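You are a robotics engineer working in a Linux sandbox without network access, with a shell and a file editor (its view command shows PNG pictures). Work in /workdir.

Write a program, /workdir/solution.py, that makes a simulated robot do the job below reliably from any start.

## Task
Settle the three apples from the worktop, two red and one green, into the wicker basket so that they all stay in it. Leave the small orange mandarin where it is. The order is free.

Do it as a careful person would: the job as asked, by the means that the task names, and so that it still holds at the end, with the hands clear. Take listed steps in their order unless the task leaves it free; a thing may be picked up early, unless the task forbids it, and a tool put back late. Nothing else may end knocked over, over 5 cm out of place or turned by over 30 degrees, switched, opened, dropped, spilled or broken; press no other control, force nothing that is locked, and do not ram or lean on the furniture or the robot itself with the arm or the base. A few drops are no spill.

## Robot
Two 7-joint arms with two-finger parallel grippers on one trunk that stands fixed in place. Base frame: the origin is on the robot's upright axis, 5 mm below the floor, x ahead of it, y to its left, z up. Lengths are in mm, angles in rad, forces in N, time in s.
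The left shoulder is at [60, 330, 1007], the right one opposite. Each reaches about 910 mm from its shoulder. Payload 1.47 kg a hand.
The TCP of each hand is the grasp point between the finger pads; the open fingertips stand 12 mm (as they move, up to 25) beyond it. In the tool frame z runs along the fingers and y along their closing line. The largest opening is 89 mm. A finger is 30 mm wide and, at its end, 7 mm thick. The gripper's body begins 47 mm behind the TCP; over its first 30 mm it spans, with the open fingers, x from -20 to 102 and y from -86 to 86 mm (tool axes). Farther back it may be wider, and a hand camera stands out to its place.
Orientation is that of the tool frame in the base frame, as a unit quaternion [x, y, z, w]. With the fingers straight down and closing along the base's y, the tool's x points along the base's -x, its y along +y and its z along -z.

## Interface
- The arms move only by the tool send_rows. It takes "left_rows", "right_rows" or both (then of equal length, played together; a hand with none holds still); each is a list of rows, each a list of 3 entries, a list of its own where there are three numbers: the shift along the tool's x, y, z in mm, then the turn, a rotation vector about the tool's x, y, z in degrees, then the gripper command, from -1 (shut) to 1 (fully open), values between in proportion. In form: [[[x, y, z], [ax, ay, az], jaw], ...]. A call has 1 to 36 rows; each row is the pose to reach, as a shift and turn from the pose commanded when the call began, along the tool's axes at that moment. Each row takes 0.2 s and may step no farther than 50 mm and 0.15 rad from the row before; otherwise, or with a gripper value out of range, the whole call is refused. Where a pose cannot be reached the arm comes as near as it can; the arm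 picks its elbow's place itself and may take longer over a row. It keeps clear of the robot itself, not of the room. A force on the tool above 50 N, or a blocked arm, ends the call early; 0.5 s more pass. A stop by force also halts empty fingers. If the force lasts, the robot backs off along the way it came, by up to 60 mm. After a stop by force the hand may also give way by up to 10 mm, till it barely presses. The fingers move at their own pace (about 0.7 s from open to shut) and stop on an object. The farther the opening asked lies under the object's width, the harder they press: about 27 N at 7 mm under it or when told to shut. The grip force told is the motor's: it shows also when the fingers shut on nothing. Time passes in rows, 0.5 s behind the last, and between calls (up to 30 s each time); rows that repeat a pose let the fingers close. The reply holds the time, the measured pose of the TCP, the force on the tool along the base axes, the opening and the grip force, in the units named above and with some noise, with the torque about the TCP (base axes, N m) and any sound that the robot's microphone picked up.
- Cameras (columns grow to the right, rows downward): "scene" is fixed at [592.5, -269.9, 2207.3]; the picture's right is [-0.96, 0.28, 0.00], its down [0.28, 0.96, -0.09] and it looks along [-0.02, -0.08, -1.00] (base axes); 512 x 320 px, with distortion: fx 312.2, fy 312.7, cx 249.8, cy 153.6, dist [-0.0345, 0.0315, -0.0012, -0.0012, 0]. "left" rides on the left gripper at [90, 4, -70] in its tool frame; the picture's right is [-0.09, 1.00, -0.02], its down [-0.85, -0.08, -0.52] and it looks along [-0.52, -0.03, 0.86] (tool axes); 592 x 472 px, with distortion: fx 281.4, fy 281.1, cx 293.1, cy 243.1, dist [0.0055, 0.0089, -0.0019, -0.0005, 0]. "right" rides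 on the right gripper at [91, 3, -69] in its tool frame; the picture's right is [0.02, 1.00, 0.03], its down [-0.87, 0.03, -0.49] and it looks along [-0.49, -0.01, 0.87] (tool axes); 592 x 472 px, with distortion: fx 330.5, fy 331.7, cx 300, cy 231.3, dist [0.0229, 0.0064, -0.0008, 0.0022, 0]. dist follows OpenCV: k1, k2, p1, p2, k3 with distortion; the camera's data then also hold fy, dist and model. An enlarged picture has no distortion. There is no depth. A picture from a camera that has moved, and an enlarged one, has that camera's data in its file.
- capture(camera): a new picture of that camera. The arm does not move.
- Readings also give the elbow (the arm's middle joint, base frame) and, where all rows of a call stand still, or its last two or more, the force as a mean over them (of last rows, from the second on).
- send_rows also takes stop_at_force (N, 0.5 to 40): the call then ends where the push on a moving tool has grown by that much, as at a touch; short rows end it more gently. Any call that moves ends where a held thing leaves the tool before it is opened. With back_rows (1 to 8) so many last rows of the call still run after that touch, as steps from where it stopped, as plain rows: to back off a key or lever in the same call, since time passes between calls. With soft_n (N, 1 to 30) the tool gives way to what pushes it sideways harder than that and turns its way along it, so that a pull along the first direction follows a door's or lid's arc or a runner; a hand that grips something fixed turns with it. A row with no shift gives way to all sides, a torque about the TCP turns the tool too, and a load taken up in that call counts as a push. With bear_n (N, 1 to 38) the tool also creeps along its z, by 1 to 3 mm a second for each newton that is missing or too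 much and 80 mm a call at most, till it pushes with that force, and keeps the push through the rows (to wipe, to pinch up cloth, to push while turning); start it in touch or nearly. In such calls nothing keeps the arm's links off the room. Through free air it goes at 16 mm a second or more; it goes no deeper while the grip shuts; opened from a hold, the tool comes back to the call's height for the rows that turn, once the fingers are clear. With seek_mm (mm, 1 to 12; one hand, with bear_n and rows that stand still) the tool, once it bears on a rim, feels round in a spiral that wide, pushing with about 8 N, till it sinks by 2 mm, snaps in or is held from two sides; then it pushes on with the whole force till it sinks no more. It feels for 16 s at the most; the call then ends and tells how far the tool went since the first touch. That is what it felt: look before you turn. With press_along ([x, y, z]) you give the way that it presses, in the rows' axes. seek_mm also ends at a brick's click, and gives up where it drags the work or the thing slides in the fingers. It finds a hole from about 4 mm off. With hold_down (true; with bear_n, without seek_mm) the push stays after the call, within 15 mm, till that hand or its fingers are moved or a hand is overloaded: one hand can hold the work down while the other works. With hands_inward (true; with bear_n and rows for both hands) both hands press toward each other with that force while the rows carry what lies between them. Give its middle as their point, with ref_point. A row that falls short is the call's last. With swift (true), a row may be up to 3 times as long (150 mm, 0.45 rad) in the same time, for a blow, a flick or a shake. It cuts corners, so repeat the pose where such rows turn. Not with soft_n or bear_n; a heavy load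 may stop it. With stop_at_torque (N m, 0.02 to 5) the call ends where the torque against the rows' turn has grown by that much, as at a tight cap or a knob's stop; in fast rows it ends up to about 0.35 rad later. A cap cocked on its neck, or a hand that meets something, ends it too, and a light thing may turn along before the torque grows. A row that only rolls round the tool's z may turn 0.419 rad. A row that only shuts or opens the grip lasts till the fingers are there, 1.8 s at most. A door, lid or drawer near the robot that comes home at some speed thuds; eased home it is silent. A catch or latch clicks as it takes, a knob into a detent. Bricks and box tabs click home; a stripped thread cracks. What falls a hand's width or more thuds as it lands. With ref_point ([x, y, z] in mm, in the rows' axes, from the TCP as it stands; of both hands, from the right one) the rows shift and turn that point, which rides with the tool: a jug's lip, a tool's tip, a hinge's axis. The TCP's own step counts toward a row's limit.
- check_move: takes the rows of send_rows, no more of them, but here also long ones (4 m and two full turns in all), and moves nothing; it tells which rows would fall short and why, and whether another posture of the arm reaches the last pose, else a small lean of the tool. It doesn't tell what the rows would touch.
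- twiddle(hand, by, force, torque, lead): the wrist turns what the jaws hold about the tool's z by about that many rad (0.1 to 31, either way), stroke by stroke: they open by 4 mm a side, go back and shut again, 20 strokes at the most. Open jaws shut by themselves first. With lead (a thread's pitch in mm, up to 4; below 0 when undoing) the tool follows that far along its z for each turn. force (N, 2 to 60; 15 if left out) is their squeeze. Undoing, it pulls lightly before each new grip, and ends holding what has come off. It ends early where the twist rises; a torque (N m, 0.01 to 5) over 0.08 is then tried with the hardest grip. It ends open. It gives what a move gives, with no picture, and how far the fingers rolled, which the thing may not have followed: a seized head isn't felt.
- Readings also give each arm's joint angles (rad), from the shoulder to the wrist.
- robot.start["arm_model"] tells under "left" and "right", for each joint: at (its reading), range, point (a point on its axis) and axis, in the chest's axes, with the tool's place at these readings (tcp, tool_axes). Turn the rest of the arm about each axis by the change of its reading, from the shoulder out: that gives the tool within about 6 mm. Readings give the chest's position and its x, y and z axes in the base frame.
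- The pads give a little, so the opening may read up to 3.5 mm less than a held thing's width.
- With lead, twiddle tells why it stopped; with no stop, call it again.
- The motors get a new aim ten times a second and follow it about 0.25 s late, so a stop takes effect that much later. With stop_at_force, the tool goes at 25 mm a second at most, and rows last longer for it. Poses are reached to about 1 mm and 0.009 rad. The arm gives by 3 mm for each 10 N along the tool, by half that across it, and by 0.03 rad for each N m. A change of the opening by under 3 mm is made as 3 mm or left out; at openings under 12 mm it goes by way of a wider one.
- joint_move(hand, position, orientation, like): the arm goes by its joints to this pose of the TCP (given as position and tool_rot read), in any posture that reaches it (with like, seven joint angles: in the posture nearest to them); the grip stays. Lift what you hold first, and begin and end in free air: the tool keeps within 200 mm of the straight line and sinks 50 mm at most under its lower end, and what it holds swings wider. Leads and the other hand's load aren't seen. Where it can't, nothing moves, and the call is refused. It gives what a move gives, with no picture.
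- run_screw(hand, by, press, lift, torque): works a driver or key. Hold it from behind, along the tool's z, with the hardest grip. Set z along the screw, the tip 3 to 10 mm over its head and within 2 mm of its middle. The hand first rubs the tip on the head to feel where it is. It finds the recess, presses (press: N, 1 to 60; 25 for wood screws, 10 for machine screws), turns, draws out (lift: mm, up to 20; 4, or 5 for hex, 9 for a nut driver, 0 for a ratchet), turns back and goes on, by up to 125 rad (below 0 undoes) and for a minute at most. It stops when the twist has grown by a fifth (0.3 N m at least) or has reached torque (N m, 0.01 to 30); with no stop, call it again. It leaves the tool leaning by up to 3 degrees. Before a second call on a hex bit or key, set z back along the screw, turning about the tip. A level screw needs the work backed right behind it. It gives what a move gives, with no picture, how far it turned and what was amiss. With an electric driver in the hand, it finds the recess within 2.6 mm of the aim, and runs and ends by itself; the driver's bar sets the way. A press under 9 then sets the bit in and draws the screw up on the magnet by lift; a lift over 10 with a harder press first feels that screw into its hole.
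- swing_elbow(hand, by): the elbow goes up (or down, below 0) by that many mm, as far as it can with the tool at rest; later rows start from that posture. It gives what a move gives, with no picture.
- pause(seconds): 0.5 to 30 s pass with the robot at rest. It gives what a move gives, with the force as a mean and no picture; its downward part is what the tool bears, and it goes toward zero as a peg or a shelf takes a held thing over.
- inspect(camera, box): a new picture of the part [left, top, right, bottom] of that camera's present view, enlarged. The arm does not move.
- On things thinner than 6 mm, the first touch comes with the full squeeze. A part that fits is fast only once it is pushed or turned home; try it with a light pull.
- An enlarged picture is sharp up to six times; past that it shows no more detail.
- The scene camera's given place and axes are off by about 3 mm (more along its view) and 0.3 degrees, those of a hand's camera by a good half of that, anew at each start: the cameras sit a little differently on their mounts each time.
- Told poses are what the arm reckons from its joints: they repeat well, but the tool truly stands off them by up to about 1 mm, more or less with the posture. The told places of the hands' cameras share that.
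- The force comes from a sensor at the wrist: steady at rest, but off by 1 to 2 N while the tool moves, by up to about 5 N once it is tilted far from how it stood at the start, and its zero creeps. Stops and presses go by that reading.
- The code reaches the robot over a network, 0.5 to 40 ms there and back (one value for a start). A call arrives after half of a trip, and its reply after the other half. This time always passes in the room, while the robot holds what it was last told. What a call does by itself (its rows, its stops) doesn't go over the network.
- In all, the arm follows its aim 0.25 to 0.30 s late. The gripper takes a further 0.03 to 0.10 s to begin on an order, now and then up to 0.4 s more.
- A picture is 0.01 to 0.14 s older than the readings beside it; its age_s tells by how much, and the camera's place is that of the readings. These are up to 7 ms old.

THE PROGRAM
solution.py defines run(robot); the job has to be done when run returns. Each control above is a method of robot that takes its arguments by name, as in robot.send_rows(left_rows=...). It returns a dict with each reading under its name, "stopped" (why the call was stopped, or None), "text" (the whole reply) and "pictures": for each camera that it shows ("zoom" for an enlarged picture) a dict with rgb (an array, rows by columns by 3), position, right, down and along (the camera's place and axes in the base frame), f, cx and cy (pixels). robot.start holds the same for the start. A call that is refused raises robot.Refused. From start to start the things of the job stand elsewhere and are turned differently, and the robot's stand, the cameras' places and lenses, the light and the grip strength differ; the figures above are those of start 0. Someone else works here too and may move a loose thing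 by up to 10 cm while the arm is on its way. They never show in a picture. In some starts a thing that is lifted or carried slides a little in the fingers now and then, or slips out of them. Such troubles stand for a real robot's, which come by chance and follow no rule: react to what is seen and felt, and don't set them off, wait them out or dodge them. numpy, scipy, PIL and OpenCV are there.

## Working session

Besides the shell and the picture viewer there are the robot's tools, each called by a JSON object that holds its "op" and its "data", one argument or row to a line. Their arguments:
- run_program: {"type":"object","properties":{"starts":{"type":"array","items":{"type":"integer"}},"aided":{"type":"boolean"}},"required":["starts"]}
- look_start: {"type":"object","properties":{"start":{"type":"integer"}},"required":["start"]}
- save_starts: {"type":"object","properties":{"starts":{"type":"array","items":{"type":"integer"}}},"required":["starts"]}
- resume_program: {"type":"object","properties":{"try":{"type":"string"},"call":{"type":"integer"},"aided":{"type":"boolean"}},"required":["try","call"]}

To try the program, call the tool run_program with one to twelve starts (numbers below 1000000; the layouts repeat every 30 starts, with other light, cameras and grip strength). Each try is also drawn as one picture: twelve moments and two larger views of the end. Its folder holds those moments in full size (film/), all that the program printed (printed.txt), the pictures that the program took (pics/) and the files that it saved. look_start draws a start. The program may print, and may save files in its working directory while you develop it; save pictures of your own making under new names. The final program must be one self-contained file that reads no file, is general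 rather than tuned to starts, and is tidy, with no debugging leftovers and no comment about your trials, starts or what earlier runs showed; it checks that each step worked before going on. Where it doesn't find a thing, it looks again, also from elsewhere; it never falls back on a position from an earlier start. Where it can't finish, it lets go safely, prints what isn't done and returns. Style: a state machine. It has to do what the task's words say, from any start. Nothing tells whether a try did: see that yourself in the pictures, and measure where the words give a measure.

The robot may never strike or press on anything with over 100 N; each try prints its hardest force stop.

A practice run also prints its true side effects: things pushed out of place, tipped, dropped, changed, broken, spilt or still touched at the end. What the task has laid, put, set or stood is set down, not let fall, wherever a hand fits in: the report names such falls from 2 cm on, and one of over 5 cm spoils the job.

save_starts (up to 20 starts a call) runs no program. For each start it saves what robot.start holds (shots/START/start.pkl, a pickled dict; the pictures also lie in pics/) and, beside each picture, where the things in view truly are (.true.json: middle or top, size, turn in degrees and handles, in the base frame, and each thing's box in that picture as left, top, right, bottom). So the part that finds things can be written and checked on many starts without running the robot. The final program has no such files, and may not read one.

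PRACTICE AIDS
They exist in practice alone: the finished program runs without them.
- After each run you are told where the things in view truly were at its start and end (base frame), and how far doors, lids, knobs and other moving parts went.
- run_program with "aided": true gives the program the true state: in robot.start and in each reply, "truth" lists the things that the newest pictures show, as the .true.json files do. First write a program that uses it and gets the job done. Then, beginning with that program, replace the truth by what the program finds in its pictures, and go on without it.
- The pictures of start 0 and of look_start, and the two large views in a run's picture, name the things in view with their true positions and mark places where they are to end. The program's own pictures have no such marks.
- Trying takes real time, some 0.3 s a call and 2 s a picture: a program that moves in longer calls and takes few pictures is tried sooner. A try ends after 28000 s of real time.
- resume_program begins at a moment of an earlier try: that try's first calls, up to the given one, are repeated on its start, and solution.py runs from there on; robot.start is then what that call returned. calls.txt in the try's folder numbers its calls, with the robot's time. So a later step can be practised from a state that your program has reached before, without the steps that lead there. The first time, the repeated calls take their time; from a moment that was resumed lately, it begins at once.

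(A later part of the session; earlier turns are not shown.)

{"op": "run_program", "data": {
  "starts": [66,67,68,69,70,71,72,73,74,75,77,78]
}}

```text
start 66: the program ran to its end; ended at 158 s after 73 calls; force stops 0; side effects: none; picture: runs/021_start66/film.png
truly, at the start (base frame, mm): apple middle [667.0, -221.0, 945.0], turned -139.0 degrees; wicker basket middle [766.0, -630.0, 1005.0], turned 92.0 degrees; apple middle [850.0, -17.0, 945.0], turned -177.0 degrees; apple middle [550.0, -281.0, 937.0], turned 17.0 degrees; mandarin middle [488.0, 11.0, 928.0], turned -116.0 degrees
truly, at the end (base frame, mm): apple middle [798.0, -647.0, 943.0], turned -149.0 degrees; wicker basket middle [766.0, -630.0, 1005.0], turned 92.0 degrees; apple middle [787.0, -576.0, 947.0], turned 42.0 degrees; apple middle [759.0, -718.0, 943.0], turned 30.0 degrees; wipes packet middle [503.0, -553.0, 931.0], turned -86.0 degrees; kitchen scale tare button middle [534.0, 301.0, 951.0], slid to -0.0 (shut 0.0, open 2.0)
truly, parts that move: kitchen scale tare button slides from 0 (shut) to 2 (open) mm: -0 at the start, -0 to -0 on the way, -0 at the end; filter basket slides from 0 (shut) to 125 (open) mm: 0 at the start, 0 to 0 on the way, 0 at the end; pod drawer slides from 0 (shut) to 85 (open) mm: 0 at the start, 0 to 0 on the way, 0 at the end
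All three apples are seen lying in the basket.

start 67: the program ran to its end; ended at 155 s after 72 calls; force stops 0; side effects: none; picture: runs/021_start67/film.png
truly, at the start (base frame, mm): apple middle [624.0, -286.0, 958.0], turned -4.0 degrees; wicker basket middle [656.0, -733.0, 1020.0], turned -99.0 degrees; apple middle [591.0, -116.0, 959.0], turned -127.0 degrees; apple middle [472.0, -309.0, 950.0], turned -51.0 degrees; mandarin middle [450.0, -84.0, 941.0], turned -128.0 degrees; raisins pack middle [565.0, 74.0, 975.0], turned -114.0 degrees; crumpled foil middle [660.0, 116.0, 1050.0], turned -93.0 degrees
truly, at the end (base frame, mm): apple middle [651.0, -803.0, 956.0], turned -17.0 degrees; wicker basket middle [656.0, -733.0, 1020.0], turned -99.0 degrees; apple middle [622.0, -687.0, 957.0], turned -173.0 degrees; apple middle [706.0, -710.0, 956.0], turned -4.0 degrees; mandarin middle [450.0, -84.0, 941.0], turned -128.0 degrees; wipes packet middle [394.0, -606.0, 944.0], turned 86.0 degrees
truly, parts that move: filter basket slides from 0 (shut) to 125 (open) mm: 0 at the start, 0 to 0 on the way, 0 at the end; kitchen scale tare button slides from 0 (shut) to 2 (open) mm: -0 at the start, -0 to -0 on the way, -0 at the end
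All three apples are seen lying in the basket.

start 68: the program ran to its end; ended at 161 s after 74 calls; force stops 0; side effects: none; picture: runs/021_start68/film.png
truly, at the start (base frame, mm): apple middle [752.0, -15.0, 951.0], turned 42.0 degrees; wicker basket middle [662.0, -696.0, 1006.0], turned -84.0 degrees; apple middle [613.0, -274.0, 951.0], turned 52.0 degrees; apple middle [454.0, -330.0, 943.0], turned -3.0 degrees; mandarin middle [442.0, -122.0, 932.0], turned -100.0 degrees; raisins pack middle [542.0, 69.0, 971.0], turned -98.0 degrees; crumpled foil middle [619.0, 139.0, 1041.0], turned -88.0 degrees; milk jug middle [753.0, -63.0, 1407.0], turned -82.0 degrees; wipes packet middle [412.0, -599.0, 934.0], turned -89.0 degrees
truly, at the end (base frame, mm): apple middle [655.0, -639.0, 951.0], turned -146.0 degrees; wicker basket middle [662.0, -696.0, 1006.0], turned -84.0 degrees; apple middle [707.0, -704.0, 949.0], turned -42.0 degrees; apple middle [666.0, -778.0, 948.0], turned 77.0 degrees; mandarin middle [442.0, -122.0, 932.0], turned -100.0 degrees; wipes packet middle [412.0, -599.0, 934.0], turned -89.0 degrees; kitchen scale tare button middle [495.0, 252.0, 956.0], slid to -0.0 (shut 0.0, open 2.0); spread tub middle [571.0, 311.0, 986.0], turned -92.0 degrees
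truly, parts that move: kitchen scale tare button slides from 0 (shut) to 2 (open) mm: -0 at the start, -0 to -0 on the way, -0 at the end; filter basket slides from 0 (shut) to 125 (open) mm: 0 at the start, 0 to 0 on the way, 0 at the end; coffee maker switch turns from 0 (shut) to 22 (open) degrees: 0 at the start, 0 to 0 on the way, 0 at the end; pod drawer slides from 0 (shut) to 85 (open) mm: 0 at the start, 0 to 0 on the way, 0 at the end
All three apples are seen lying in the basket.

start 69: the program ran to its end; ended at 159 s after 74 calls; force stops 0; side effects: none; picture: runs/021_start69/film.png
truly, at the start (base frame, mm): apple middle [784.0, -76.0, 954.0], turned -17.0 degrees; wicker basket middle [730.0, -549.0, 1011.0], turned -71.0 degrees; apple middle [617.0, -176.0, 954.0], turned -116.0 degrees; apple middle [434.0, -281.0, 946.0], turned -58.0 degrees; mandarin middle [457.0, 39.0, 936.0], turned -86.0 degrees; raisins pack middle [533.0, 186.0, 972.0], turned -92.0 degrees
truly, at the end (base frame, mm): apple middle [703.0, -523.0, 954.0], turned 80.0 degrees; wicker basket middle [730.0, -549.0, 1011.0], turned -71.0 degrees; apple middle [772.0, -532.0, 952.0], turned 81.0 degrees; apple middle [755.0, -621.0, 952.0], turned 28.0 degrees; wipes packet middle [471.0, -491.0, 940.0], turned -83.0 degrees; kitchen scale tare button middle [469.0, 364.0, 960.0], slid to -0.0 (shut 0.0, open 2.0); spread tub middle [538.0, 430.0, 990.0], turned -86.0 degrees; crumpled foil middle [604.0, 264.0, 1045.0], turned -82.0 degrees; raisins pack middle [533.0, 186.0, 972.0], turned -92.0 degrees
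truly, parts that move: kitchen scale tare button slides from 0 (shut) to 2 (open) mm: -0 at the start, -0 to -0 on the way, -0 at the end; filter basket slides from 0 (shut) to 125 (open) mm: 0 at the start, 0 to 0 on the way, 0 at the end
All three apples are seen lying in the basket.

start 70: the program ran to its end; ended at 154 s after 71 calls; force stops 0; side effects: none; picture: runs/021_start70/film.png
truly, at the start (base frame, mm): apple middle [687.0, -163.0, 938.0], turned 0.0 degrees; wicker basket middle [739.0, -585.0, 1002.0], turned -97.0 degrees; apple middle [735.0, -70.0, 939.0], turned -83.0 degrees; apple middle [457.0, -304.0, 930.0], turned 8.0 degrees; mandarin middle [484.0, 30.0, 922.0], turned -89.0 degrees; raisins pack middle [566.0, 173.0, 957.0], turned -95.0 degrees
truly, at the end (base frame, mm): apple middle [726.0, -667.0, 936.0], turned -11.0 degrees; wicker basket middle [739.0, -585.0, 1002.0], turned -97.0 degrees; apple middle [732.0, -554.0, 939.0], turned -123.0 degrees; apple middle [796.0, -580.0, 936.0], turned -29.0 degrees; wipes packet middle [474.0, -501.0, 922.0], turned -86.0 degrees; kitchen scale tare button middle [510.0, 354.0, 946.0], slid to -0.0 (shut 0.0, open 2.0)
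truly, parts that move: kitchen scale tare button slides from 0 (shut) to 2 (open) mm: -0 at the start, -0 to -0 on the way, -0 at the end; filter basket slides from 0 (shut) to 125 (open) mm: 0 at the start, 0 to 0 on the way, 0 at the end
All three apples are seen lying in the basket.

start 71: the program ran to its end; ended at 164 s after 74 calls; force stops 0; side effects: none; picture: runs/021_start71/film.png
truly, at the start (base frame, mm): apple middle [671.0, -129.0, 943.0], turned -111.0 degrees; wicker basket middle [591.0, -721.0, 1003.0], turned -91.0 degrees; apple middle [676.0, -258.0, 943.0], turned 151.0 degrees; apple middle [416.0, -167.0, 935.0], turned -134.0 degrees; mandarin middle [437.0, -60.0, 924.0], turned -91.0 degrees; raisins pack middle [513.0, 120.0, 919.0], turned -56.0 degrees
truly, at the end (base frame, mm): apple middle [602.0, -680.0, 944.0], turned 133.0 degrees; wicker basket middle [591.0, -721.0, 1003.0], turned -91.0 degrees; apple middle [550.0, -723.0, 941.0], turned 98.0 degrees; apple middle [613.0, -804.0, 941.0], turned -132.0 degrees; wipes packet middle [408.0, -555.0, 927.0], turned -92.0 degrees; mandarin middle [437.0, -60.0, 924.0], turned -91.0 degrees; kitchen scale tare button middle [534.0, 291.0, 948.0], slid to -0.0 (shut 0.0, open 2.0)
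truly, parts that move: kitchen scale tare button slides from 0 (shut) to 2 (open) mm: -0 at the start, -0 to -0 on the way, -0 at the end; filter basket slides from 0 (shut) to 125 (open) mm: 0 at the start, 0 to 0 on the way, 0 at the end; coffee maker switch turns from 0 (shut) to 22 (open) degrees: 0 at the start, 0 to 0 on the way, 0 at the end
All three apples are seen lying in the basket.

start 72: the program ran to its end; ended at 156 s after 72 calls; force stops 0; side effects: none; picture: runs/021_start72/film.png
truly, at the start (base frame, mm): apple middle [682.0, -230.0, 959.0], turned 121.0 degrees; wicker basket middle [697.0, -629.0, 1018.0], turned -116.0 degrees; apple middle [679.0, -51.0, 959.0], turned 95.0 degrees; apple middle [489.0, -209.0, 951.0], turned -94.0 degrees; mandarin middle [490.0, -81.0, 941.0], turned -86.0 degrees; raisins pack middle [571.0, 115.0, 978.0], turned -93.0 degrees
truly, at the end (base frame, mm): apple middle [725.0, -657.0, 957.0], turned 83.0 degrees; wicker basket middle [697.0, -629.0, 1018.0], turned -116.0 degrees; apple middle [718.0, -542.0, 957.0], turned -4.0 degrees; apple middle [648.0, -704.0, 957.0], turned -43.0 degrees; wipes packet middle [425.0, -551.0, 942.0], turned -93.0 degrees; mandarin middle [490.0, -81.0, 941.0], turned -86.0 degrees
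truly, parts that move: filter basket slides from 0 (shut) to 125 (open) mm: 0 at the start, 0 to 0 on the way, 0 at the end; kitchen scale tare button slides from 0 (shut) to 2 (open) mm: -0 at the start, -0 to -0 on the way, -0 at the end
All three apples are seen lying in the basket.

start 73: the program ran to its end; ended at 157 s after 71 calls; force stops 0; side effects: none; picture: runs/021_start73/film.png
truly, at the start (base frame, mm): apple middle [632.0, -135.0, 941.0], turned 53.0 degrees; wicker basket middle [598.0, -791.0, 1003.0], turned -87.0 degrees; apple middle [595.0, -358.0, 941.0], turned -103.0 degrees; apple middle [450.0, -334.0, 934.0], turned -151.0 degrees; mandarin middle [426.0, -64.0, 925.0], turned -148.0 degrees; raisins pack middle [535.0, 35.0, 959.0], turned -99.0 degrees; crumpled foil middle [613.0, 105.0, 1033.0], turned -89.0 degrees; milk jug middle [745.0, -99.0, 1400.0], turned -83.0 degrees; wipes packet middle [400.0, -631.0, 927.0], turned -90.0 degrees
truly, at the end (base frame, mm): apple middle [568.0, -714.0, 939.0], turned -38.0 degrees; wicker basket middle [598.0, -791.0, 1003.0], turned -87.0 degrees; apple middle [565.0, -845.0, 940.0], turned -37.0 degrees; apple middle [645.0, -787.0, 939.0], turned 32.0 degrees; mandarin middle [426.0, -64.0, 925.0], turned -148.0 degrees; wipes packet middle [400.0, -631.0, 927.0], turned -90.0 degrees; kitchen scale tare button middle [490.0, 219.0, 948.0], slid to -0.0 (shut 0.0, open 2.0); spread tub middle [566.0, 277.0, 978.0], turned -93.0 degrees; whisk switch middle [680.0, 402.0, 1152.0], turned to 0.0 degrees (shut 0.0, open 22.0)
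truly, parts that move: kitchen scale tare button slides from 0 (shut) to 2 (open) mm: -0 at the start, -0 to -0 on the way, -0 at the end; whisk switch turns from 0 (shut) to 22 (open) degrees: 0 at the start, 0 to 0 on the way, 0 at the end; filter basket slides from 0 (shut) to 125 (open) mm: 0 at the start, 0 to 0 on the way, 0 at the end
All three apples are seen lying in the basket.

start 74: the program ran to its end; ended at 153 s after 71 calls; force stops 0; side effects: none; picture: runs/021_start74/film.png
truly, at the start (base frame, mm): apple middle [608.0, 62.0, 941.0], turned -81.0 degrees; wicker basket middle [744.0, -446.0, 1008.0], turned -89.0 degrees; apple middle [646.0, -97.0, 941.0], turned -96.0 degrees; apple middle [406.0, -40.0, 933.0], turned 71.0 degrees; raisins pack middle [448.0, 193.0, 962.0], turned -52.0 degrees; mandarin middle [496.0, 59.0, 924.0], turned -102.0 degrees; crumpled foil middle [571.0, 305.0, 1032.0], turned -79.0 degrees
truly, at the end (base frame, mm): apple middle [713.0, -363.0, 939.0], turned -175.0 degrees; wicker basket middle [743.0, -446.0, 1008.0], turned -89.0 degrees; apple middle [733.0, -542.0, 940.0], turned -83.0 degrees; apple middle [781.0, -445.0, 939.0], turned 71.0 degrees; wipes packet middle [480.0, -456.0, 924.0], turned -80.0 degrees; kitchen scale tare button middle [431.0, 398.0, 947.0], slid to -0.0 (shut 0.0, open 2.0); crumpled foil middle [571.0, 305.0, 1032.0], turned -79.0 degrees; raisins pack middle [448.0, 193.0, 962.0], turned -52.0 degrees; spread tub middle [496.0, 468.0, 977.0], turned -83.0 degrees
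truly, parts that move: kitchen scale tare button slides from 0 (shut) to 2 (open) mm: -0 at the start, -0 to -0 on the way, -0 at the end; filter basket slides from 0 (shut) to 125 (open) mm: 0 at the start, 0 to 0 on the way, 0 at the end
All three apples are seen lying in the basket.

start 75: the program ran to its end; ended at 173 s after 78 calls; force stops 0; side effects: none; picture: runs/021_start75/film.png
truly, at the start (base frame, mm): apple middle [687.0, -214.0, 958.0], turned -41.0 degrees; wicker basket middle [648.0, -678.0, 1016.0], turned -85.0 degrees; apple middle [781.0, -41.0, 959.0], turned -2.0 degrees; apple middle [472.0, -238.0, 951.0], turned -71.0 degrees; kitchen scale tare button middle [495.0, 334.0, 964.0], slid to -0.0 (shut 0.0, open 2.0); spread tub middle [568.0, 396.0, 994.0], turned -90.0 degrees; crumpled foil middle [624.0, 226.0, 1049.0], turned -86.0 degrees; wipes packet middle [449.0, -520.0, 942.0], turned -87.0 degrees; kitchen scale middle [553.0, 396.0, 940.0], turned -90.0 degrees; raisins pack middle [550.0, 153.0, 977.0], turned -96.0 degrees
truly, at the end (base frame, mm): apple middle [673.0, -697.0, 961.0], turned -108.0 degrees; wicker basket middle [648.0, -680.0, 1016.0], turned -85.0 degrees; apple middle [656.0, -619.0, 958.0], turned -131.0 degrees; apple middle [648.0, -768.0, 957.0], turned -64.0 degrees; wipes packet middle [449.0, -520.0, 942.0], turned -87.0 degrees; kitchen scale tare button middle [495.0, 334.0, 964.0], slid to -0.0 (shut 0.0, open 2.0); spread tub middle [568.0, 396.0, 994.0], turned -90.0 degrees
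truly, parts that move: kitchen scale tare button slides from 0 (shut) to 2 (open) mm: -0 at the start, -0 to -0 on the way, -0 at the end; filter basket slides from 0 (shut) to 125 (open) mm: 0 at the start, 0 to 0 on the way, 0 at the end; coffee maker switch turns from 0 (shut) to 22 (open) degrees: 0 at the start, 0 to 0 on the way, 0 at the end
All three apples are seen lying in the basket.

start 77: the program ran to its end; ended at 161 s after 74 calls; force stops 0; side effects: none; picture: runs/021_start77/film.png
truly, at the start (base frame, mm): apple middle [679.0, -267.0, 950.0], turned -113.0 degrees; wicker basket middle [617.0, -726.0, 1007.0], turned -101.0 degrees; apple middle [615.0, -77.0, 950.0], turned -108.0 degrees; apple middle [548.0, -407.0, 942.0], turned 131.0 degrees; mandarin middle [476.0, -97.0, 935.0], turned -86.0 degrees; crumpled foil middle [645.0, 149.0, 1043.0], turned -89.0 degrees; raisins pack middle [567.0, 80.0, 938.0], turned 84.0 degrees
truly, at the end (base frame, mm): apple middle [626.0, -640.0, 948.0], turned -137.0 degrees; wicker basket middle [617.0, -726.0, 1007.0], turned -101.0 degrees; apple middle [654.0, -744.0, 948.0], turned -149.0 degrees; apple middle [579.0, -799.0, 948.0], turned -171.0 degrees; mandarin middle [476.0, -97.0, 935.0], turned -86.0 degrees; wipes packet middle [427.0, -586.0, 937.0], turned -90.0 degrees; kitchen scale tare button middle [523.0, 264.0, 958.0], slid to -0.0 (shut 0.0, open 2.0)
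truly, parts that move: kitchen scale tare button slides from 0 (shut) to 2 (open) mm: -0 at the start, -0 to -0 on the way, -0 at the end; filter basket slides from 0 (shut) to 125 (open) mm: 0 at the start, 0 to 0 on the way, 0 at the end
All three apples are seen lying in the basket.

start 78: the program ran to its end; ended at 158 s after 72 calls; force stops 0; side effects: none; picture: runs/021_start78/film.png
truly, at the start (base frame, mm): apple middle [693.0, -181.0, 945.0], turned -75.0 degrees; wicker basket middle [741.0, -627.0, 1003.0], turned -93.0 degrees; apple middle [659.0, -40.0, 945.0], turned 35.0 degrees; apple middle [481.0, -307.0, 937.0], turned 164.0 degrees; mandarin middle [468.0, 73.0, 930.0], turned -111.0 degrees; raisins pack middle [554.0, 167.0, 966.0], turned -89.0 degrees; crumpled foil middle [619.0, 248.0, 1037.0], turned -79.0 degrees
truly, at the end (base frame, mm): apple middle [780.0, -628.0, 943.0], turned -14.0 degrees; wicker basket middle [741.0, -627.0, 1003.0], turned -93.0 degrees; apple middle [732.0, -541.0, 944.0], turned -62.0 degrees; apple middle [725.0, -703.0, 943.0], turned 144.0 degrees; wipes packet middle [531.0, -516.0, 931.0], turned 100.0 degrees; kitchen scale tare button middle [479.0, 340.0, 952.0], slid to -0.0 (shut 0.0, open 2.0); spread tub middle [544.0, 410.0, 983.0], turned -83.0 degrees; crumpled foil middle [619.0, 248.0, 1037.0], turned -79.0 degrees
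truly, parts that move: kitchen scale tare button slides from 0 (shut) to 2 (open) mm: -0 at the start, -0 to -0 on the way, -0 at the end; filter basket slides from 0 (shut) to 125 (open) mm: 0 at the start, 0 to 0 on the way, 0 at the end
All three apples are seen lying in the basket.
```

View /workdir/runs/021_start75/film.png

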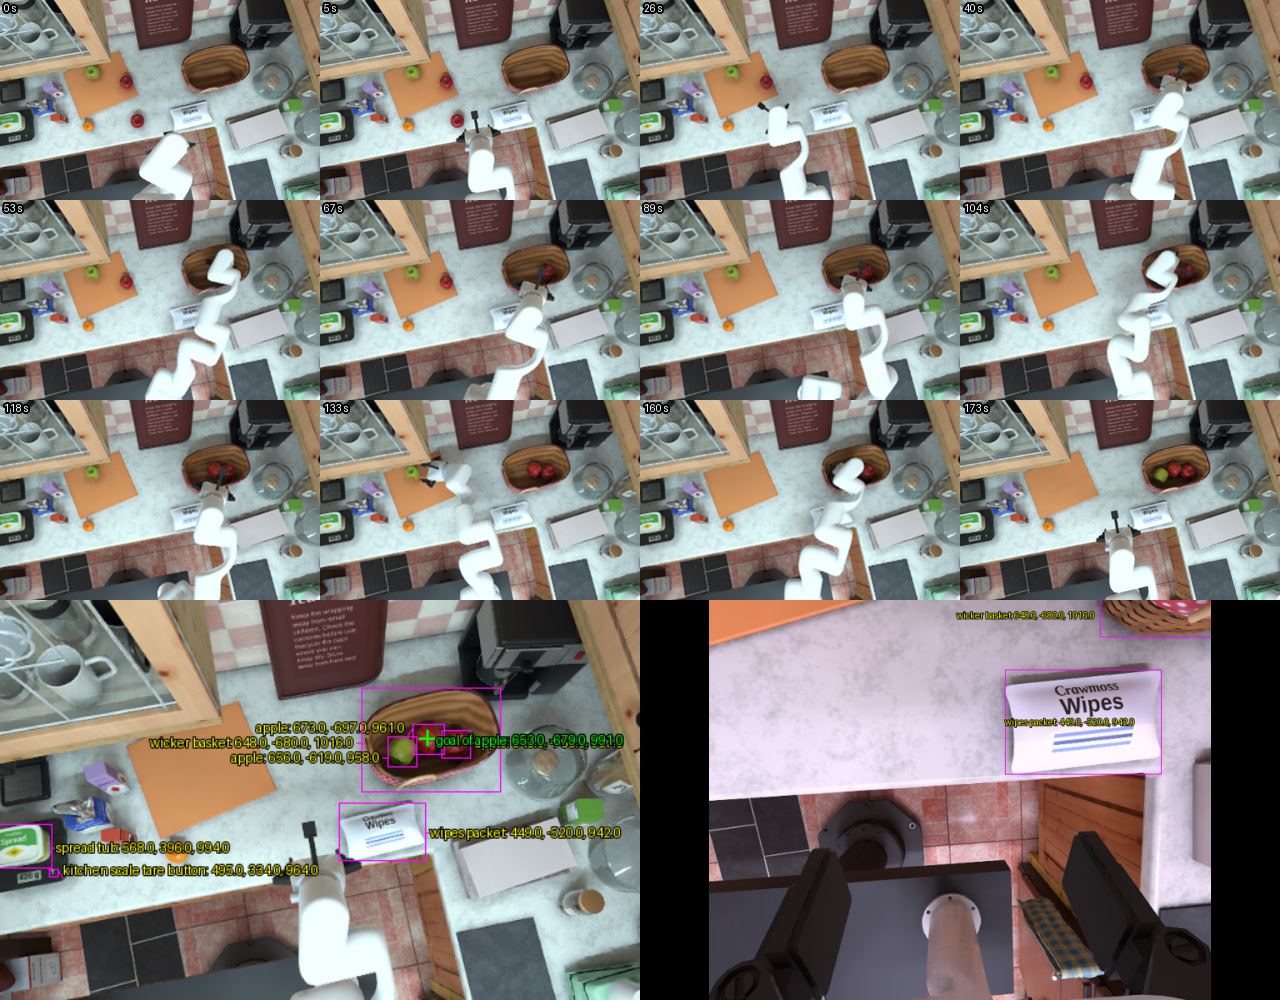

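```bash
cd /workdir && cut -c1-170 runs/021_start75/calls.txt | head -90
```

```text
1 1.6 s send_rows
2 5.2 s joint_move
3 5.2 s capture
4 8.1 s send_rows
5 8.1 s capture
6 10.4 s send_rows
7 10.4 s capture
8 13.4 s send_rows
9 13.4 s capture
10 15.3 s send_rows
11 15.3 s capture
12 18.8 s send_rows
13 18.8 s capture
14 20.9 s send_rows
15 20.9 s capture
16 23.7 s send_rows
17 23.8 s capture
18 26.3 s send_rows
19 26.4 s capture
20 31.8 s send_rows
21 31.9 s capture
22 33.3 s send_rows
23 35.8 s send_rows
24 40.0 s send_rows
25 40.0 s capture
26 45.9 s send_rows
27 45.9 s capture
28 53.3 s send_rows
29 55.1 s send_rows
30 56.5 s send_rows
31 61.1 s send_rows
32 62.4 s send_rows
33 66.6 s send_rows
34 66.7 s capture
35 70.1 s send_rows
36 70.1 s capture
37 73.2 s send_rows
38 75.0 s swing_elbow
39 75.0 s capture
40 80.5 s send_rows
41 80.5 s capture
42 81.9 s send_rows
43 84.7 s send_rows
44 89.4 s send_rows
45 91.0 s swing_elbow
46 91.0 s capture
47 96.5 s send_rows
48 96.5 s capture
49 104.1 s send_rows
50 105.5 s send_rows
51 106.9 s send_rows
52 111.7 s send_rows
53 113.1 s send_rows
54 117.2 s send_rows
55 118.5 s swing_elbow
56 118.5 s capture
57 121.5 s send_rows
58 125.7 s joint_move
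59 128.2 s send_rows
60 128.2 s capture
61 133.1 s send_rows
62 133.1 s capture
63 138.6 s send_rows
64 138.6 s capture
65 140.0 s send_rows
66 142.8 s send_rows
67 148.5 s send_rows
68 148.6 s capture
69 151.6 s send_rows
70 151.7 s capture
71 158.9 s send_rows
72 160.5 s send_rows
73 161.9 s send_rows
74 166.3 s send_rows
75 167.6 s send_rows
76 170.2 s send_rows
77 170.2 s capture
78 173.2 s send_rows
```

{"op": "run_program", "data": {
  "starts": [20,21,22,23,24,25,26,27,28,29]
}}

```text
start 20: the program ran to its end; ended at 115 s after 66 calls; force stops 0; side effects: none; picture: runs/022_start20/film.png
truly, at the start (base frame, mm): apple middle [689.0, -178.0, 941.0], turned 62.0 degrees; wicker basket middle [743.0, -638.0, 1002.0], turned 75.0 degrees; apple middle [707.0, -10.0, 941.0], turned -54.0 degrees; apple middle [467.0, -218.0, 933.0], turned -26.0 degrees; mandarin middle [427.0, 9.0, 924.0], turned -133.0 degrees; raisins pack middle [556.0, 139.0, 963.0], turned -92.0 degrees
truly, at the end (base frame, mm): apple middle [688.0, -178.0, 941.0], turned 62.0 degrees; wicker basket middle [743.0, -638.0, 1002.0], turned 75.0 degrees; apple middle [723.0, -711.0, 941.0], turned -77.0 degrees; apple middle [467.0, -218.0, 933.0], turned -26.0 degrees; wipes packet middle [496.0, -542.0, 926.0], turned 97.0 degrees; kitchen scale tare button middle [491.0, 316.0, 947.0], slid to -0.0 (shut 0.0, open 2.0); spread tub middle [560.0, 382.0, 977.0], turned -86.0 degrees
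truly, parts that move: kitchen scale tare button slides from 0 (shut) to 2 (open) mm: -0 at the start, -0 to -0 on the way, -0 at the end; filter basket slides from 0 (shut) to 125 (open) mm: 0 at the start, 0 to 0 on the way, 0 at the end; pod drawer slides from 0 (shut) to 85 (open) mm: 0 at the start, 0 to 0 on the way, 0 at the end; coffee maker switch turns from 0 (shut) to 22 (open) degrees: 0 at the start, 0 to 0 on the way, 0 at the end
No further apple is to be seen within reach.
Not done. Apples not seen in the basket: 2 red.

start 21: the program ran to its end; ended at 164 s after 77 calls; force stops 0; side effects: none; picture: runs/022_start21/film.png
truly, at the start (base frame, mm): apple middle [649.0, -212.0, 954.0], turned -2.0 degrees; wicker basket middle [586.0, -674.0, 1013.0], turned -104.0 degrees; apple middle [741.0, 12.0, 955.0], turned 63.0 degrees; apple middle [475.0, -290.0, 947.0], turned 131.0 degrees; mandarin middle [529.0, 8.0, 938.0], turned -86.0 degrees; raisins pack middle [591.0, 139.0, 973.0], turned -102.0 degrees
truly, at the end (base frame, mm): apple middle [616.0, -692.0, 952.0], turned 58.0 degrees; wicker basket middle [585.0, -674.0, 1013.0], turned -104.0 degrees; apple middle [605.0, -586.0, 959.0], turned -27.0 degrees; apple middle [544.0, -744.0, 952.0], turned -170.0 degrees; wipes packet middle [410.0, -517.0, 939.0], turned -93.0 degrees
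truly, parts that move: filter basket slides from 0 (shut) to 125 (open) mm: 0 at the start, 0 to 0 on the way, 0 at the end; kitchen scale tare button slides from 0 (shut) to 2 (open) mm: -0 at the start, -0 to -0 on the way, -0 at the end; pod drawer slides from 0 (shut) to 85 (open) mm: 0 at the start, 0 to 0 on the way, 0 at the end
All three apples are seen lying in the basket.

start 22: the program ran to its end; ended at 163 s after 74 calls; force stops 0; side effects: none; picture: runs/022_start22/film.png
truly, at the start (base frame, mm): apple middle [610.0, -273.0, 952.0], turned 103.0 degrees; wicker basket middle [605.0, -659.0, 1014.0], turned -125.0 degrees; apple middle [723.0, -211.0, 952.0], turned 59.0 degrees; apple middle [444.0, -215.0, 945.0], turned -62.0 degrees; mandarin middle [430.0, 3.0, 936.0], turned -79.0 degrees; raisins pack middle [535.0, 22.0, 974.0], turned -61.0 degrees; wipes packet middle [386.0, -584.0, 939.0], turned -93.0 degrees; crumpled foil middle [641.0, 139.0, 1044.0], turned -92.0 degrees
truly, at the end (base frame, mm): apple middle [640.0, -682.0, 950.0], turned 52.0 degrees; wicker basket middle [605.0, -659.0, 1014.0], turned -125.0 degrees; apple middle [644.0, -614.0, 953.0], turned 12.0 degrees; apple middle [553.0, -722.0, 950.0], turned -77.0 degrees; wipes packet middle [386.0, -584.0, 939.0], turned -93.0 degrees; kitchen scale tare button middle [524.0, 260.0, 960.0], slid to -0.0 (shut 0.0, open 2.0); mandarin middle [430.0, 3.0, 936.0], turned -79.0 degrees
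truly, parts that move: kitchen scale tare button slides from 0 (shut) to 2 (open) mm: -0 at the start, -0 to -0 on the way, -0 at the end; filter basket slides from 0 (shut) to 125 (open) mm: 0 at the start, 0 to 0 on the way, 0 at the end; coffee maker switch turns from 0 (shut) to 22 (open) degrees: 0 at the start, 0 to 0 on the way, 0 at the end
All three apples are seen lying in the basket.

start 23: the program ran to its end; ended at 158 s after 74 calls; force stops 0; side effects: none; picture: runs/022_start23/film.png
truly, at the start (base frame, mm): apple middle [775.0, -19.0, 948.0], turned 8.0 degrees; wicker basket middle [694.0, -479.0, 1005.0], turned -70.0 degrees; apple middle [696.0, -188.0, 948.0], turned -82.0 degrees; apple middle [432.0, -69.0, 940.0], turned 83.0 degrees; whisk switch middle [738.0, 526.0, 1159.0], turned to 0.0 degrees (shut 0.0, open 22.0); spread tub middle [623.0, 401.0, 984.0], turned -93.0 degrees; stick whisk middle [764.0, 524.0, 1050.0], turned -93.0 degrees; kitchen scale tare button middle [547.0, 344.0, 954.0], slid to -0.0 (shut 0.0, open 2.0); cola bottle middle [656.0, 745.0, 1072.0], turned -93.0 degrees; kitchen scale middle [608.0, 402.0, 931.0], turned -93.0 degrees; pod drawer middle [797.0, 407.0, 1109.0], slid to 0.0 (shut 0.0, open 85.0); empty water bottle middle [654.0, 610.0, 948.0], turned -93.0 degrees; juice glass middle [812.0, 335.0, 1395.0], turned -93.0 degrees
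truly, at the end (base frame, mm): apple middle [644.0, -409.0, 946.0], turned -67.0 degrees; wicker basket middle [693.0, -479.0, 1005.0], turned -70.0 degrees; apple middle [741.0, -475.0, 946.0], turned 12.0 degrees; apple middle [718.0, -562.0, 946.0], turned 126.0 degrees; wipes packet middle [451.0, -506.0, 933.0], turned -90.0 degrees; kitchen scale tare button middle [547.0, 344.0, 954.0], slid to -0.0 (shut 0.0, open 2.0)
truly, parts that move: whisk switch turns from 0 (shut) to 22 (open) degrees: 0 at the start, 0 to 0 on the way, 0 at the end; kitchen scale tare button slides from 0 (shut) to 2 (open) mm: -0 at the start, -0 to -0 on the way, -0 at the end; pod drawer slides from 0 (shut) to 85 (open) mm: 0 at the start, 0 to 0 on the way, 0 at the end; filter basket slides from 0 (shut) to 125 (open) mm: 0 at the start, 0 to 0 on the way, 0 at the end
All three apples are seen lying in the basket.

start 24: the program ran to its end; ended at 173 s after 83 calls; force stops 0; side effects: none; picture: runs/022_start24/film.png
truly, at the start (base frame, mm): apple middle [677.0, 48.0, 949.0], turned -17.0 degrees; wicker basket middle [705.0, -645.0, 1009.0], turned -96.0 degrees; apple middle [719.0, -165.0, 949.0], turned -21.0 degrees; apple middle [460.0, -74.0, 941.0], turned -148.0 degrees; mandarin middle [472.0, 103.0, 932.0], turned -40.0 degrees
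truly, at the end (base frame, mm): apple middle [713.0, -554.0, 947.0], turned -122.0 degrees; wicker basket middle [705.0, -645.0, 1009.0], turned -96.0 degrees; apple middle [732.0, -664.0, 948.0], turned -75.0 degrees; apple middle [673.0, -715.0, 947.0], turned 172.0 degrees; wipes packet middle [515.0, -483.0, 933.0], turned -82.0 degrees; kitchen scale tare button middle [498.0, 372.0, 956.0], slid to -0.0 (shut 0.0, open 2.0); spread tub middle [566.0, 439.0, 986.0], turned -85.0 degrees
truly, parts that move: kitchen scale tare button slides from 0 (shut) to 2 (open) mm: -0 at the start, -0 to -0 on the way, -0 at the end; filter basket slides from 0 (shut) to 125 (open) mm: 0 at the start, 0 to 0 on the way, 0 at the end
All three apples are seen lying in the basket.

start 25: the program ran to its end; ended at 159 s after 76 calls; force stops 0; side effects: none; picture: runs/022_start25/film.png
truly, at the start (base frame, mm): apple middle [726.0, -232.0, 945.0], turned 74.0 degrees; wicker basket middle [760.0, -560.0, 1001.0], turned 100.0 degrees; apple middle [759.0, -80.0, 945.0], turned -143.0 degrees; apple middle [536.0, -241.0, 937.0], turned 43.0 degrees; mandarin middle [466.0, 36.0, 928.0], turned -119.0 degrees; raisins pack middle [573.0, 124.0, 960.0], turned -96.0 degrees
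truly, at the end (base frame, mm): apple middle [782.0, -621.0, 946.0], turned 155.0 degrees; wicker basket middle [761.0, -560.0, 1001.0], turned 100.0 degrees; apple middle [736.0, -479.0, 949.0], turned 127.0 degrees; apple middle [798.0, -552.0, 943.0], turned 57.0 degrees; wipes packet middle [470.0, -548.0, 928.0], turned -87.0 degrees; kitchen scale tare button middle [519.0, 305.0, 951.0], slid to -0.0 (shut 0.0, open 2.0)
truly, parts that move: kitchen scale tare button slides from 0 (shut) to 2 (open) mm: -0 at the start, -0 to -0 on the way, -0 at the end; filter basket slides from 0 (shut) to 125 (open) mm: 0 at the start, 0 to 0 on the way, 0 at the end
All three apples are seen lying in the basket.

start 26: the program ran to its end; ended at 166 s after 76 calls; force stops 0; side effects: none; picture: runs/022_start26/film.png
truly, at the start (base frame, mm): apple middle [592.0, -192.0, 951.0], turned -161.0 degrees; wicker basket middle [617.0, -725.0, 1009.0], turned -103.0 degrees; apple middle [784.0, -80.0, 951.0], turned -117.0 degrees; apple middle [500.0, -267.0, 943.0], turned 41.0 degrees; raisins pack middle [532.0, 111.0, 972.0], turned -95.0 degrees; mandarin middle [499.0, -5.0, 935.0], turned -105.0 degrees; wipes packet middle [436.0, -562.0, 936.0], turned -86.0 degrees; crumpled foil middle [606.0, 185.0, 1043.0], turned -85.0 degrees
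truly, at the end (base frame, mm): apple middle [662.0, -746.0, 948.0], turned -175.0 degrees; wicker basket middle [617.0, -725.0, 1009.0], turned -103.0 degrees; apple middle [633.0, -666.0, 951.0], turned -147.0 degrees; apple middle [595.0, -808.0, 948.0], turned 27.0 degrees; wipes packet middle [436.0, -562.0, 936.0], turned -86.0 degrees; kitchen scale tare button middle [476.0, 292.0, 958.0], slid to -0.0 (shut 0.0, open 2.0); spread tub middle [549.0, 355.0, 989.0], turned -89.0 degrees
truly, parts that move: kitchen scale tare button slides from 0 (shut) to 2 (open) mm: -0 at the start, -0 to -0 on the way, -0 at the end; filter basket slides from 0 (shut) to 125 (open) mm: 0 at the start, 0 to 0 on the way, 0 at the end; pod drawer slides from 0 (shut) to 85 (open) mm: 0 at the start, 0 to 0 on the way, 0 at the end
All three apples are seen lying in the basket.

start 27: the program ran to its end; ended at 153 s after 71 calls; force stops 0; side effects: none; picture: runs/022_start27/film.png
truly, at the start (base frame, mm): apple middle [662.0, 13.0, 958.0], turned 91.0 degrees; wicker basket middle [664.0, -586.0, 1017.0], turned -92.0 degrees; apple middle [620.0, -253.0, 959.0], turned -27.0 degrees; apple middle [459.0, -290.0, 951.0], turned -128.0 degrees; kitchen scale tare button middle [527.0, 303.0, 965.0], slid to -0.0 (shut 0.0, open 2.0); spread tub middle [605.0, 358.0, 995.0], turned -95.0 degrees; crumpled foil middle [646.0, 185.0, 1050.0], turned -91.0 degrees; whisk switch middle [724.0, 479.0, 1169.0], turned to 0.0 degrees (shut 0.0, open 22.0); kitchen scale middle [590.0, 360.0, 941.0], turned -95.0 degrees
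truly, at the end (base frame, mm): apple middle [642.0, -505.0, 956.0], turned -23.0 degrees; wicker basket middle [664.0, -586.0, 1017.0], turned -92.0 degrees; apple middle [650.0, -666.0, 957.0], turned -21.0 degrees; apple middle [717.0, -574.0, 956.0], turned -37.0 degrees; wipes packet middle [404.0, -543.0, 943.0], turned -92.0 degrees; mandarin middle [441.0, -65.0, 942.0], turned -55.0 degrees; kitchen scale tare button middle [527.0, 303.0, 965.0], slid to -0.0 (shut 0.0, open 2.0)
truly, parts that move: kitchen scale tare button slides from 0 (shut) to 2 (open) mm: -0 at the start, -0 to -0 on the way, -0 at the end; whisk switch turns from 0 (shut) to 22 (open) degrees: 0 at the start, 0 to 0 on the way, 0 at the end; filter basket slides from 0 (shut) to 125 (open) mm: 0 at the start, 0 to 0 on the way, 0 at the end; pod drawer slides from 0 (shut) to 85 (open) mm: 0 at the start, 0 to 0 on the way, 0 at the end
All three apples are seen lying in the basket.

start 28: the program ran to its end; ended at 164 s after 74 calls; force stops 0; side effects: none; picture: runs/022_start28/film.png
truly, at the start (base frame, mm): apple middle [812.0, 51.0, 942.0], turned -70.0 degrees; wicker basket middle [762.0, -580.0, 1007.0], turned 80.0 degrees; apple middle [661.0, -154.0, 943.0], turned -7.0 degrees; apple middle [564.0, -328.0, 934.0], turned -145.0 degrees; whisk switch middle [690.0, 559.0, 1153.0], turned to 0.0 degrees (shut 0.0, open 22.0); kitchen scale tare button middle [519.0, 358.0, 949.0], slid to -0.0 (shut 0.0, open 2.0); spread tub middle [589.0, 423.0, 979.0], turned -87.0 degrees; coffee button middle [730.0, 434.0, 1185.0], slid to -0.0 (shut 0.0, open 3.0); cola cap middle [585.0, 768.0, 1227.0], turned -87.0 degrees; kitchen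 scale middle [574.0, 422.0, 925.0], turned -87.0 degrees
truly, at the end (base frame, mm): apple middle [735.0, -502.0, 940.0], turned -134.0 degrees; wicker basket middle [762.0, -580.0, 1007.0], turned 80.0 degrees; apple middle [798.0, -596.0, 941.0], turned -29.0 degrees; apple middle [740.0, -673.0, 940.0], turned -68.0 degrees; wipes packet middle [513.0, -498.0, 927.0], turned -84.0 degrees; kitchen scale tare button middle [519.0, 358.0, 949.0], slid to -0.0 (shut 0.0, open 2.0)
truly, parts that move: whisk switch turns from 0 (shut) to 22 (open) degrees: 0 at the start, 0 to 0 on the way, 0 at the end; kitchen scale tare button slides from 0 (shut) to 2 (open) mm: -0 at the start, -0 to -0 on the way, -0 at the end; coffee button slides from 0 (shut) to 3 (open) mm: -0 at the start, -0 to -0 on the way, -0 at the end; filter basket slides from 0 (shut) to 125 (open) mm: 0 at the start, 0 to 0 on the way, 0 at the end; coffee maker switch turns from 0 (shut) to 22 (open) degrees: 0 at the start, 0 to 0 on the way, 0 at the end; pod drawer slides from 0 (shut) to 85 (open) mm: 0 at the start, 0 to 0 on the way, 0 at the end
All three apples are seen lying in the basket.

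start 29: the program ran to its end; ended at 345 s after 176 calls; force stops 0; side effects: none; picture: runs/022_start29/film.png
truly, at the start (base frame, mm): apple middle [783.0, 164.0, 942.0], turned 36.0 degrees; wicker basket middle [748.0, -552.0, 997.0], turned -85.0 degrees; apple middle [721.0, -65.0, 942.0], turned -2.0 degrees; apple middle [497.0, -169.0, 935.0], turned 164.0 degrees; mandarin middle [481.0, 156.0, 924.0], turned -74.0 degrees
truly, at the end (base frame, mm): apple middle [997.0, -79.0, 938.0], turned 54.0 degrees; wicker basket middle [713.0, -532.0, 997.0], turned -77.0 degrees; apple middle [735.0, -588.0, 942.0], turned 180.0 degrees; apple middle [759.0, -514.0, 940.0], turned 154.0 degrees; wipes packet middle [532.0, -417.0, 924.0], turned 99.0 degrees
truly, parts that move: filter basket slides from 0 (shut) to 125 (open) mm: 0 at the start, 0 to 0 on the way, 0 at the end; kitchen scale tare button slides from 0 (shut) to 2 (open) mm: -0 at the start, -0 to -0 on the way, -0 at the end
GIVE_UP: the apple has left the hand
Not done. Apples not seen in the basket: 1 red.
```

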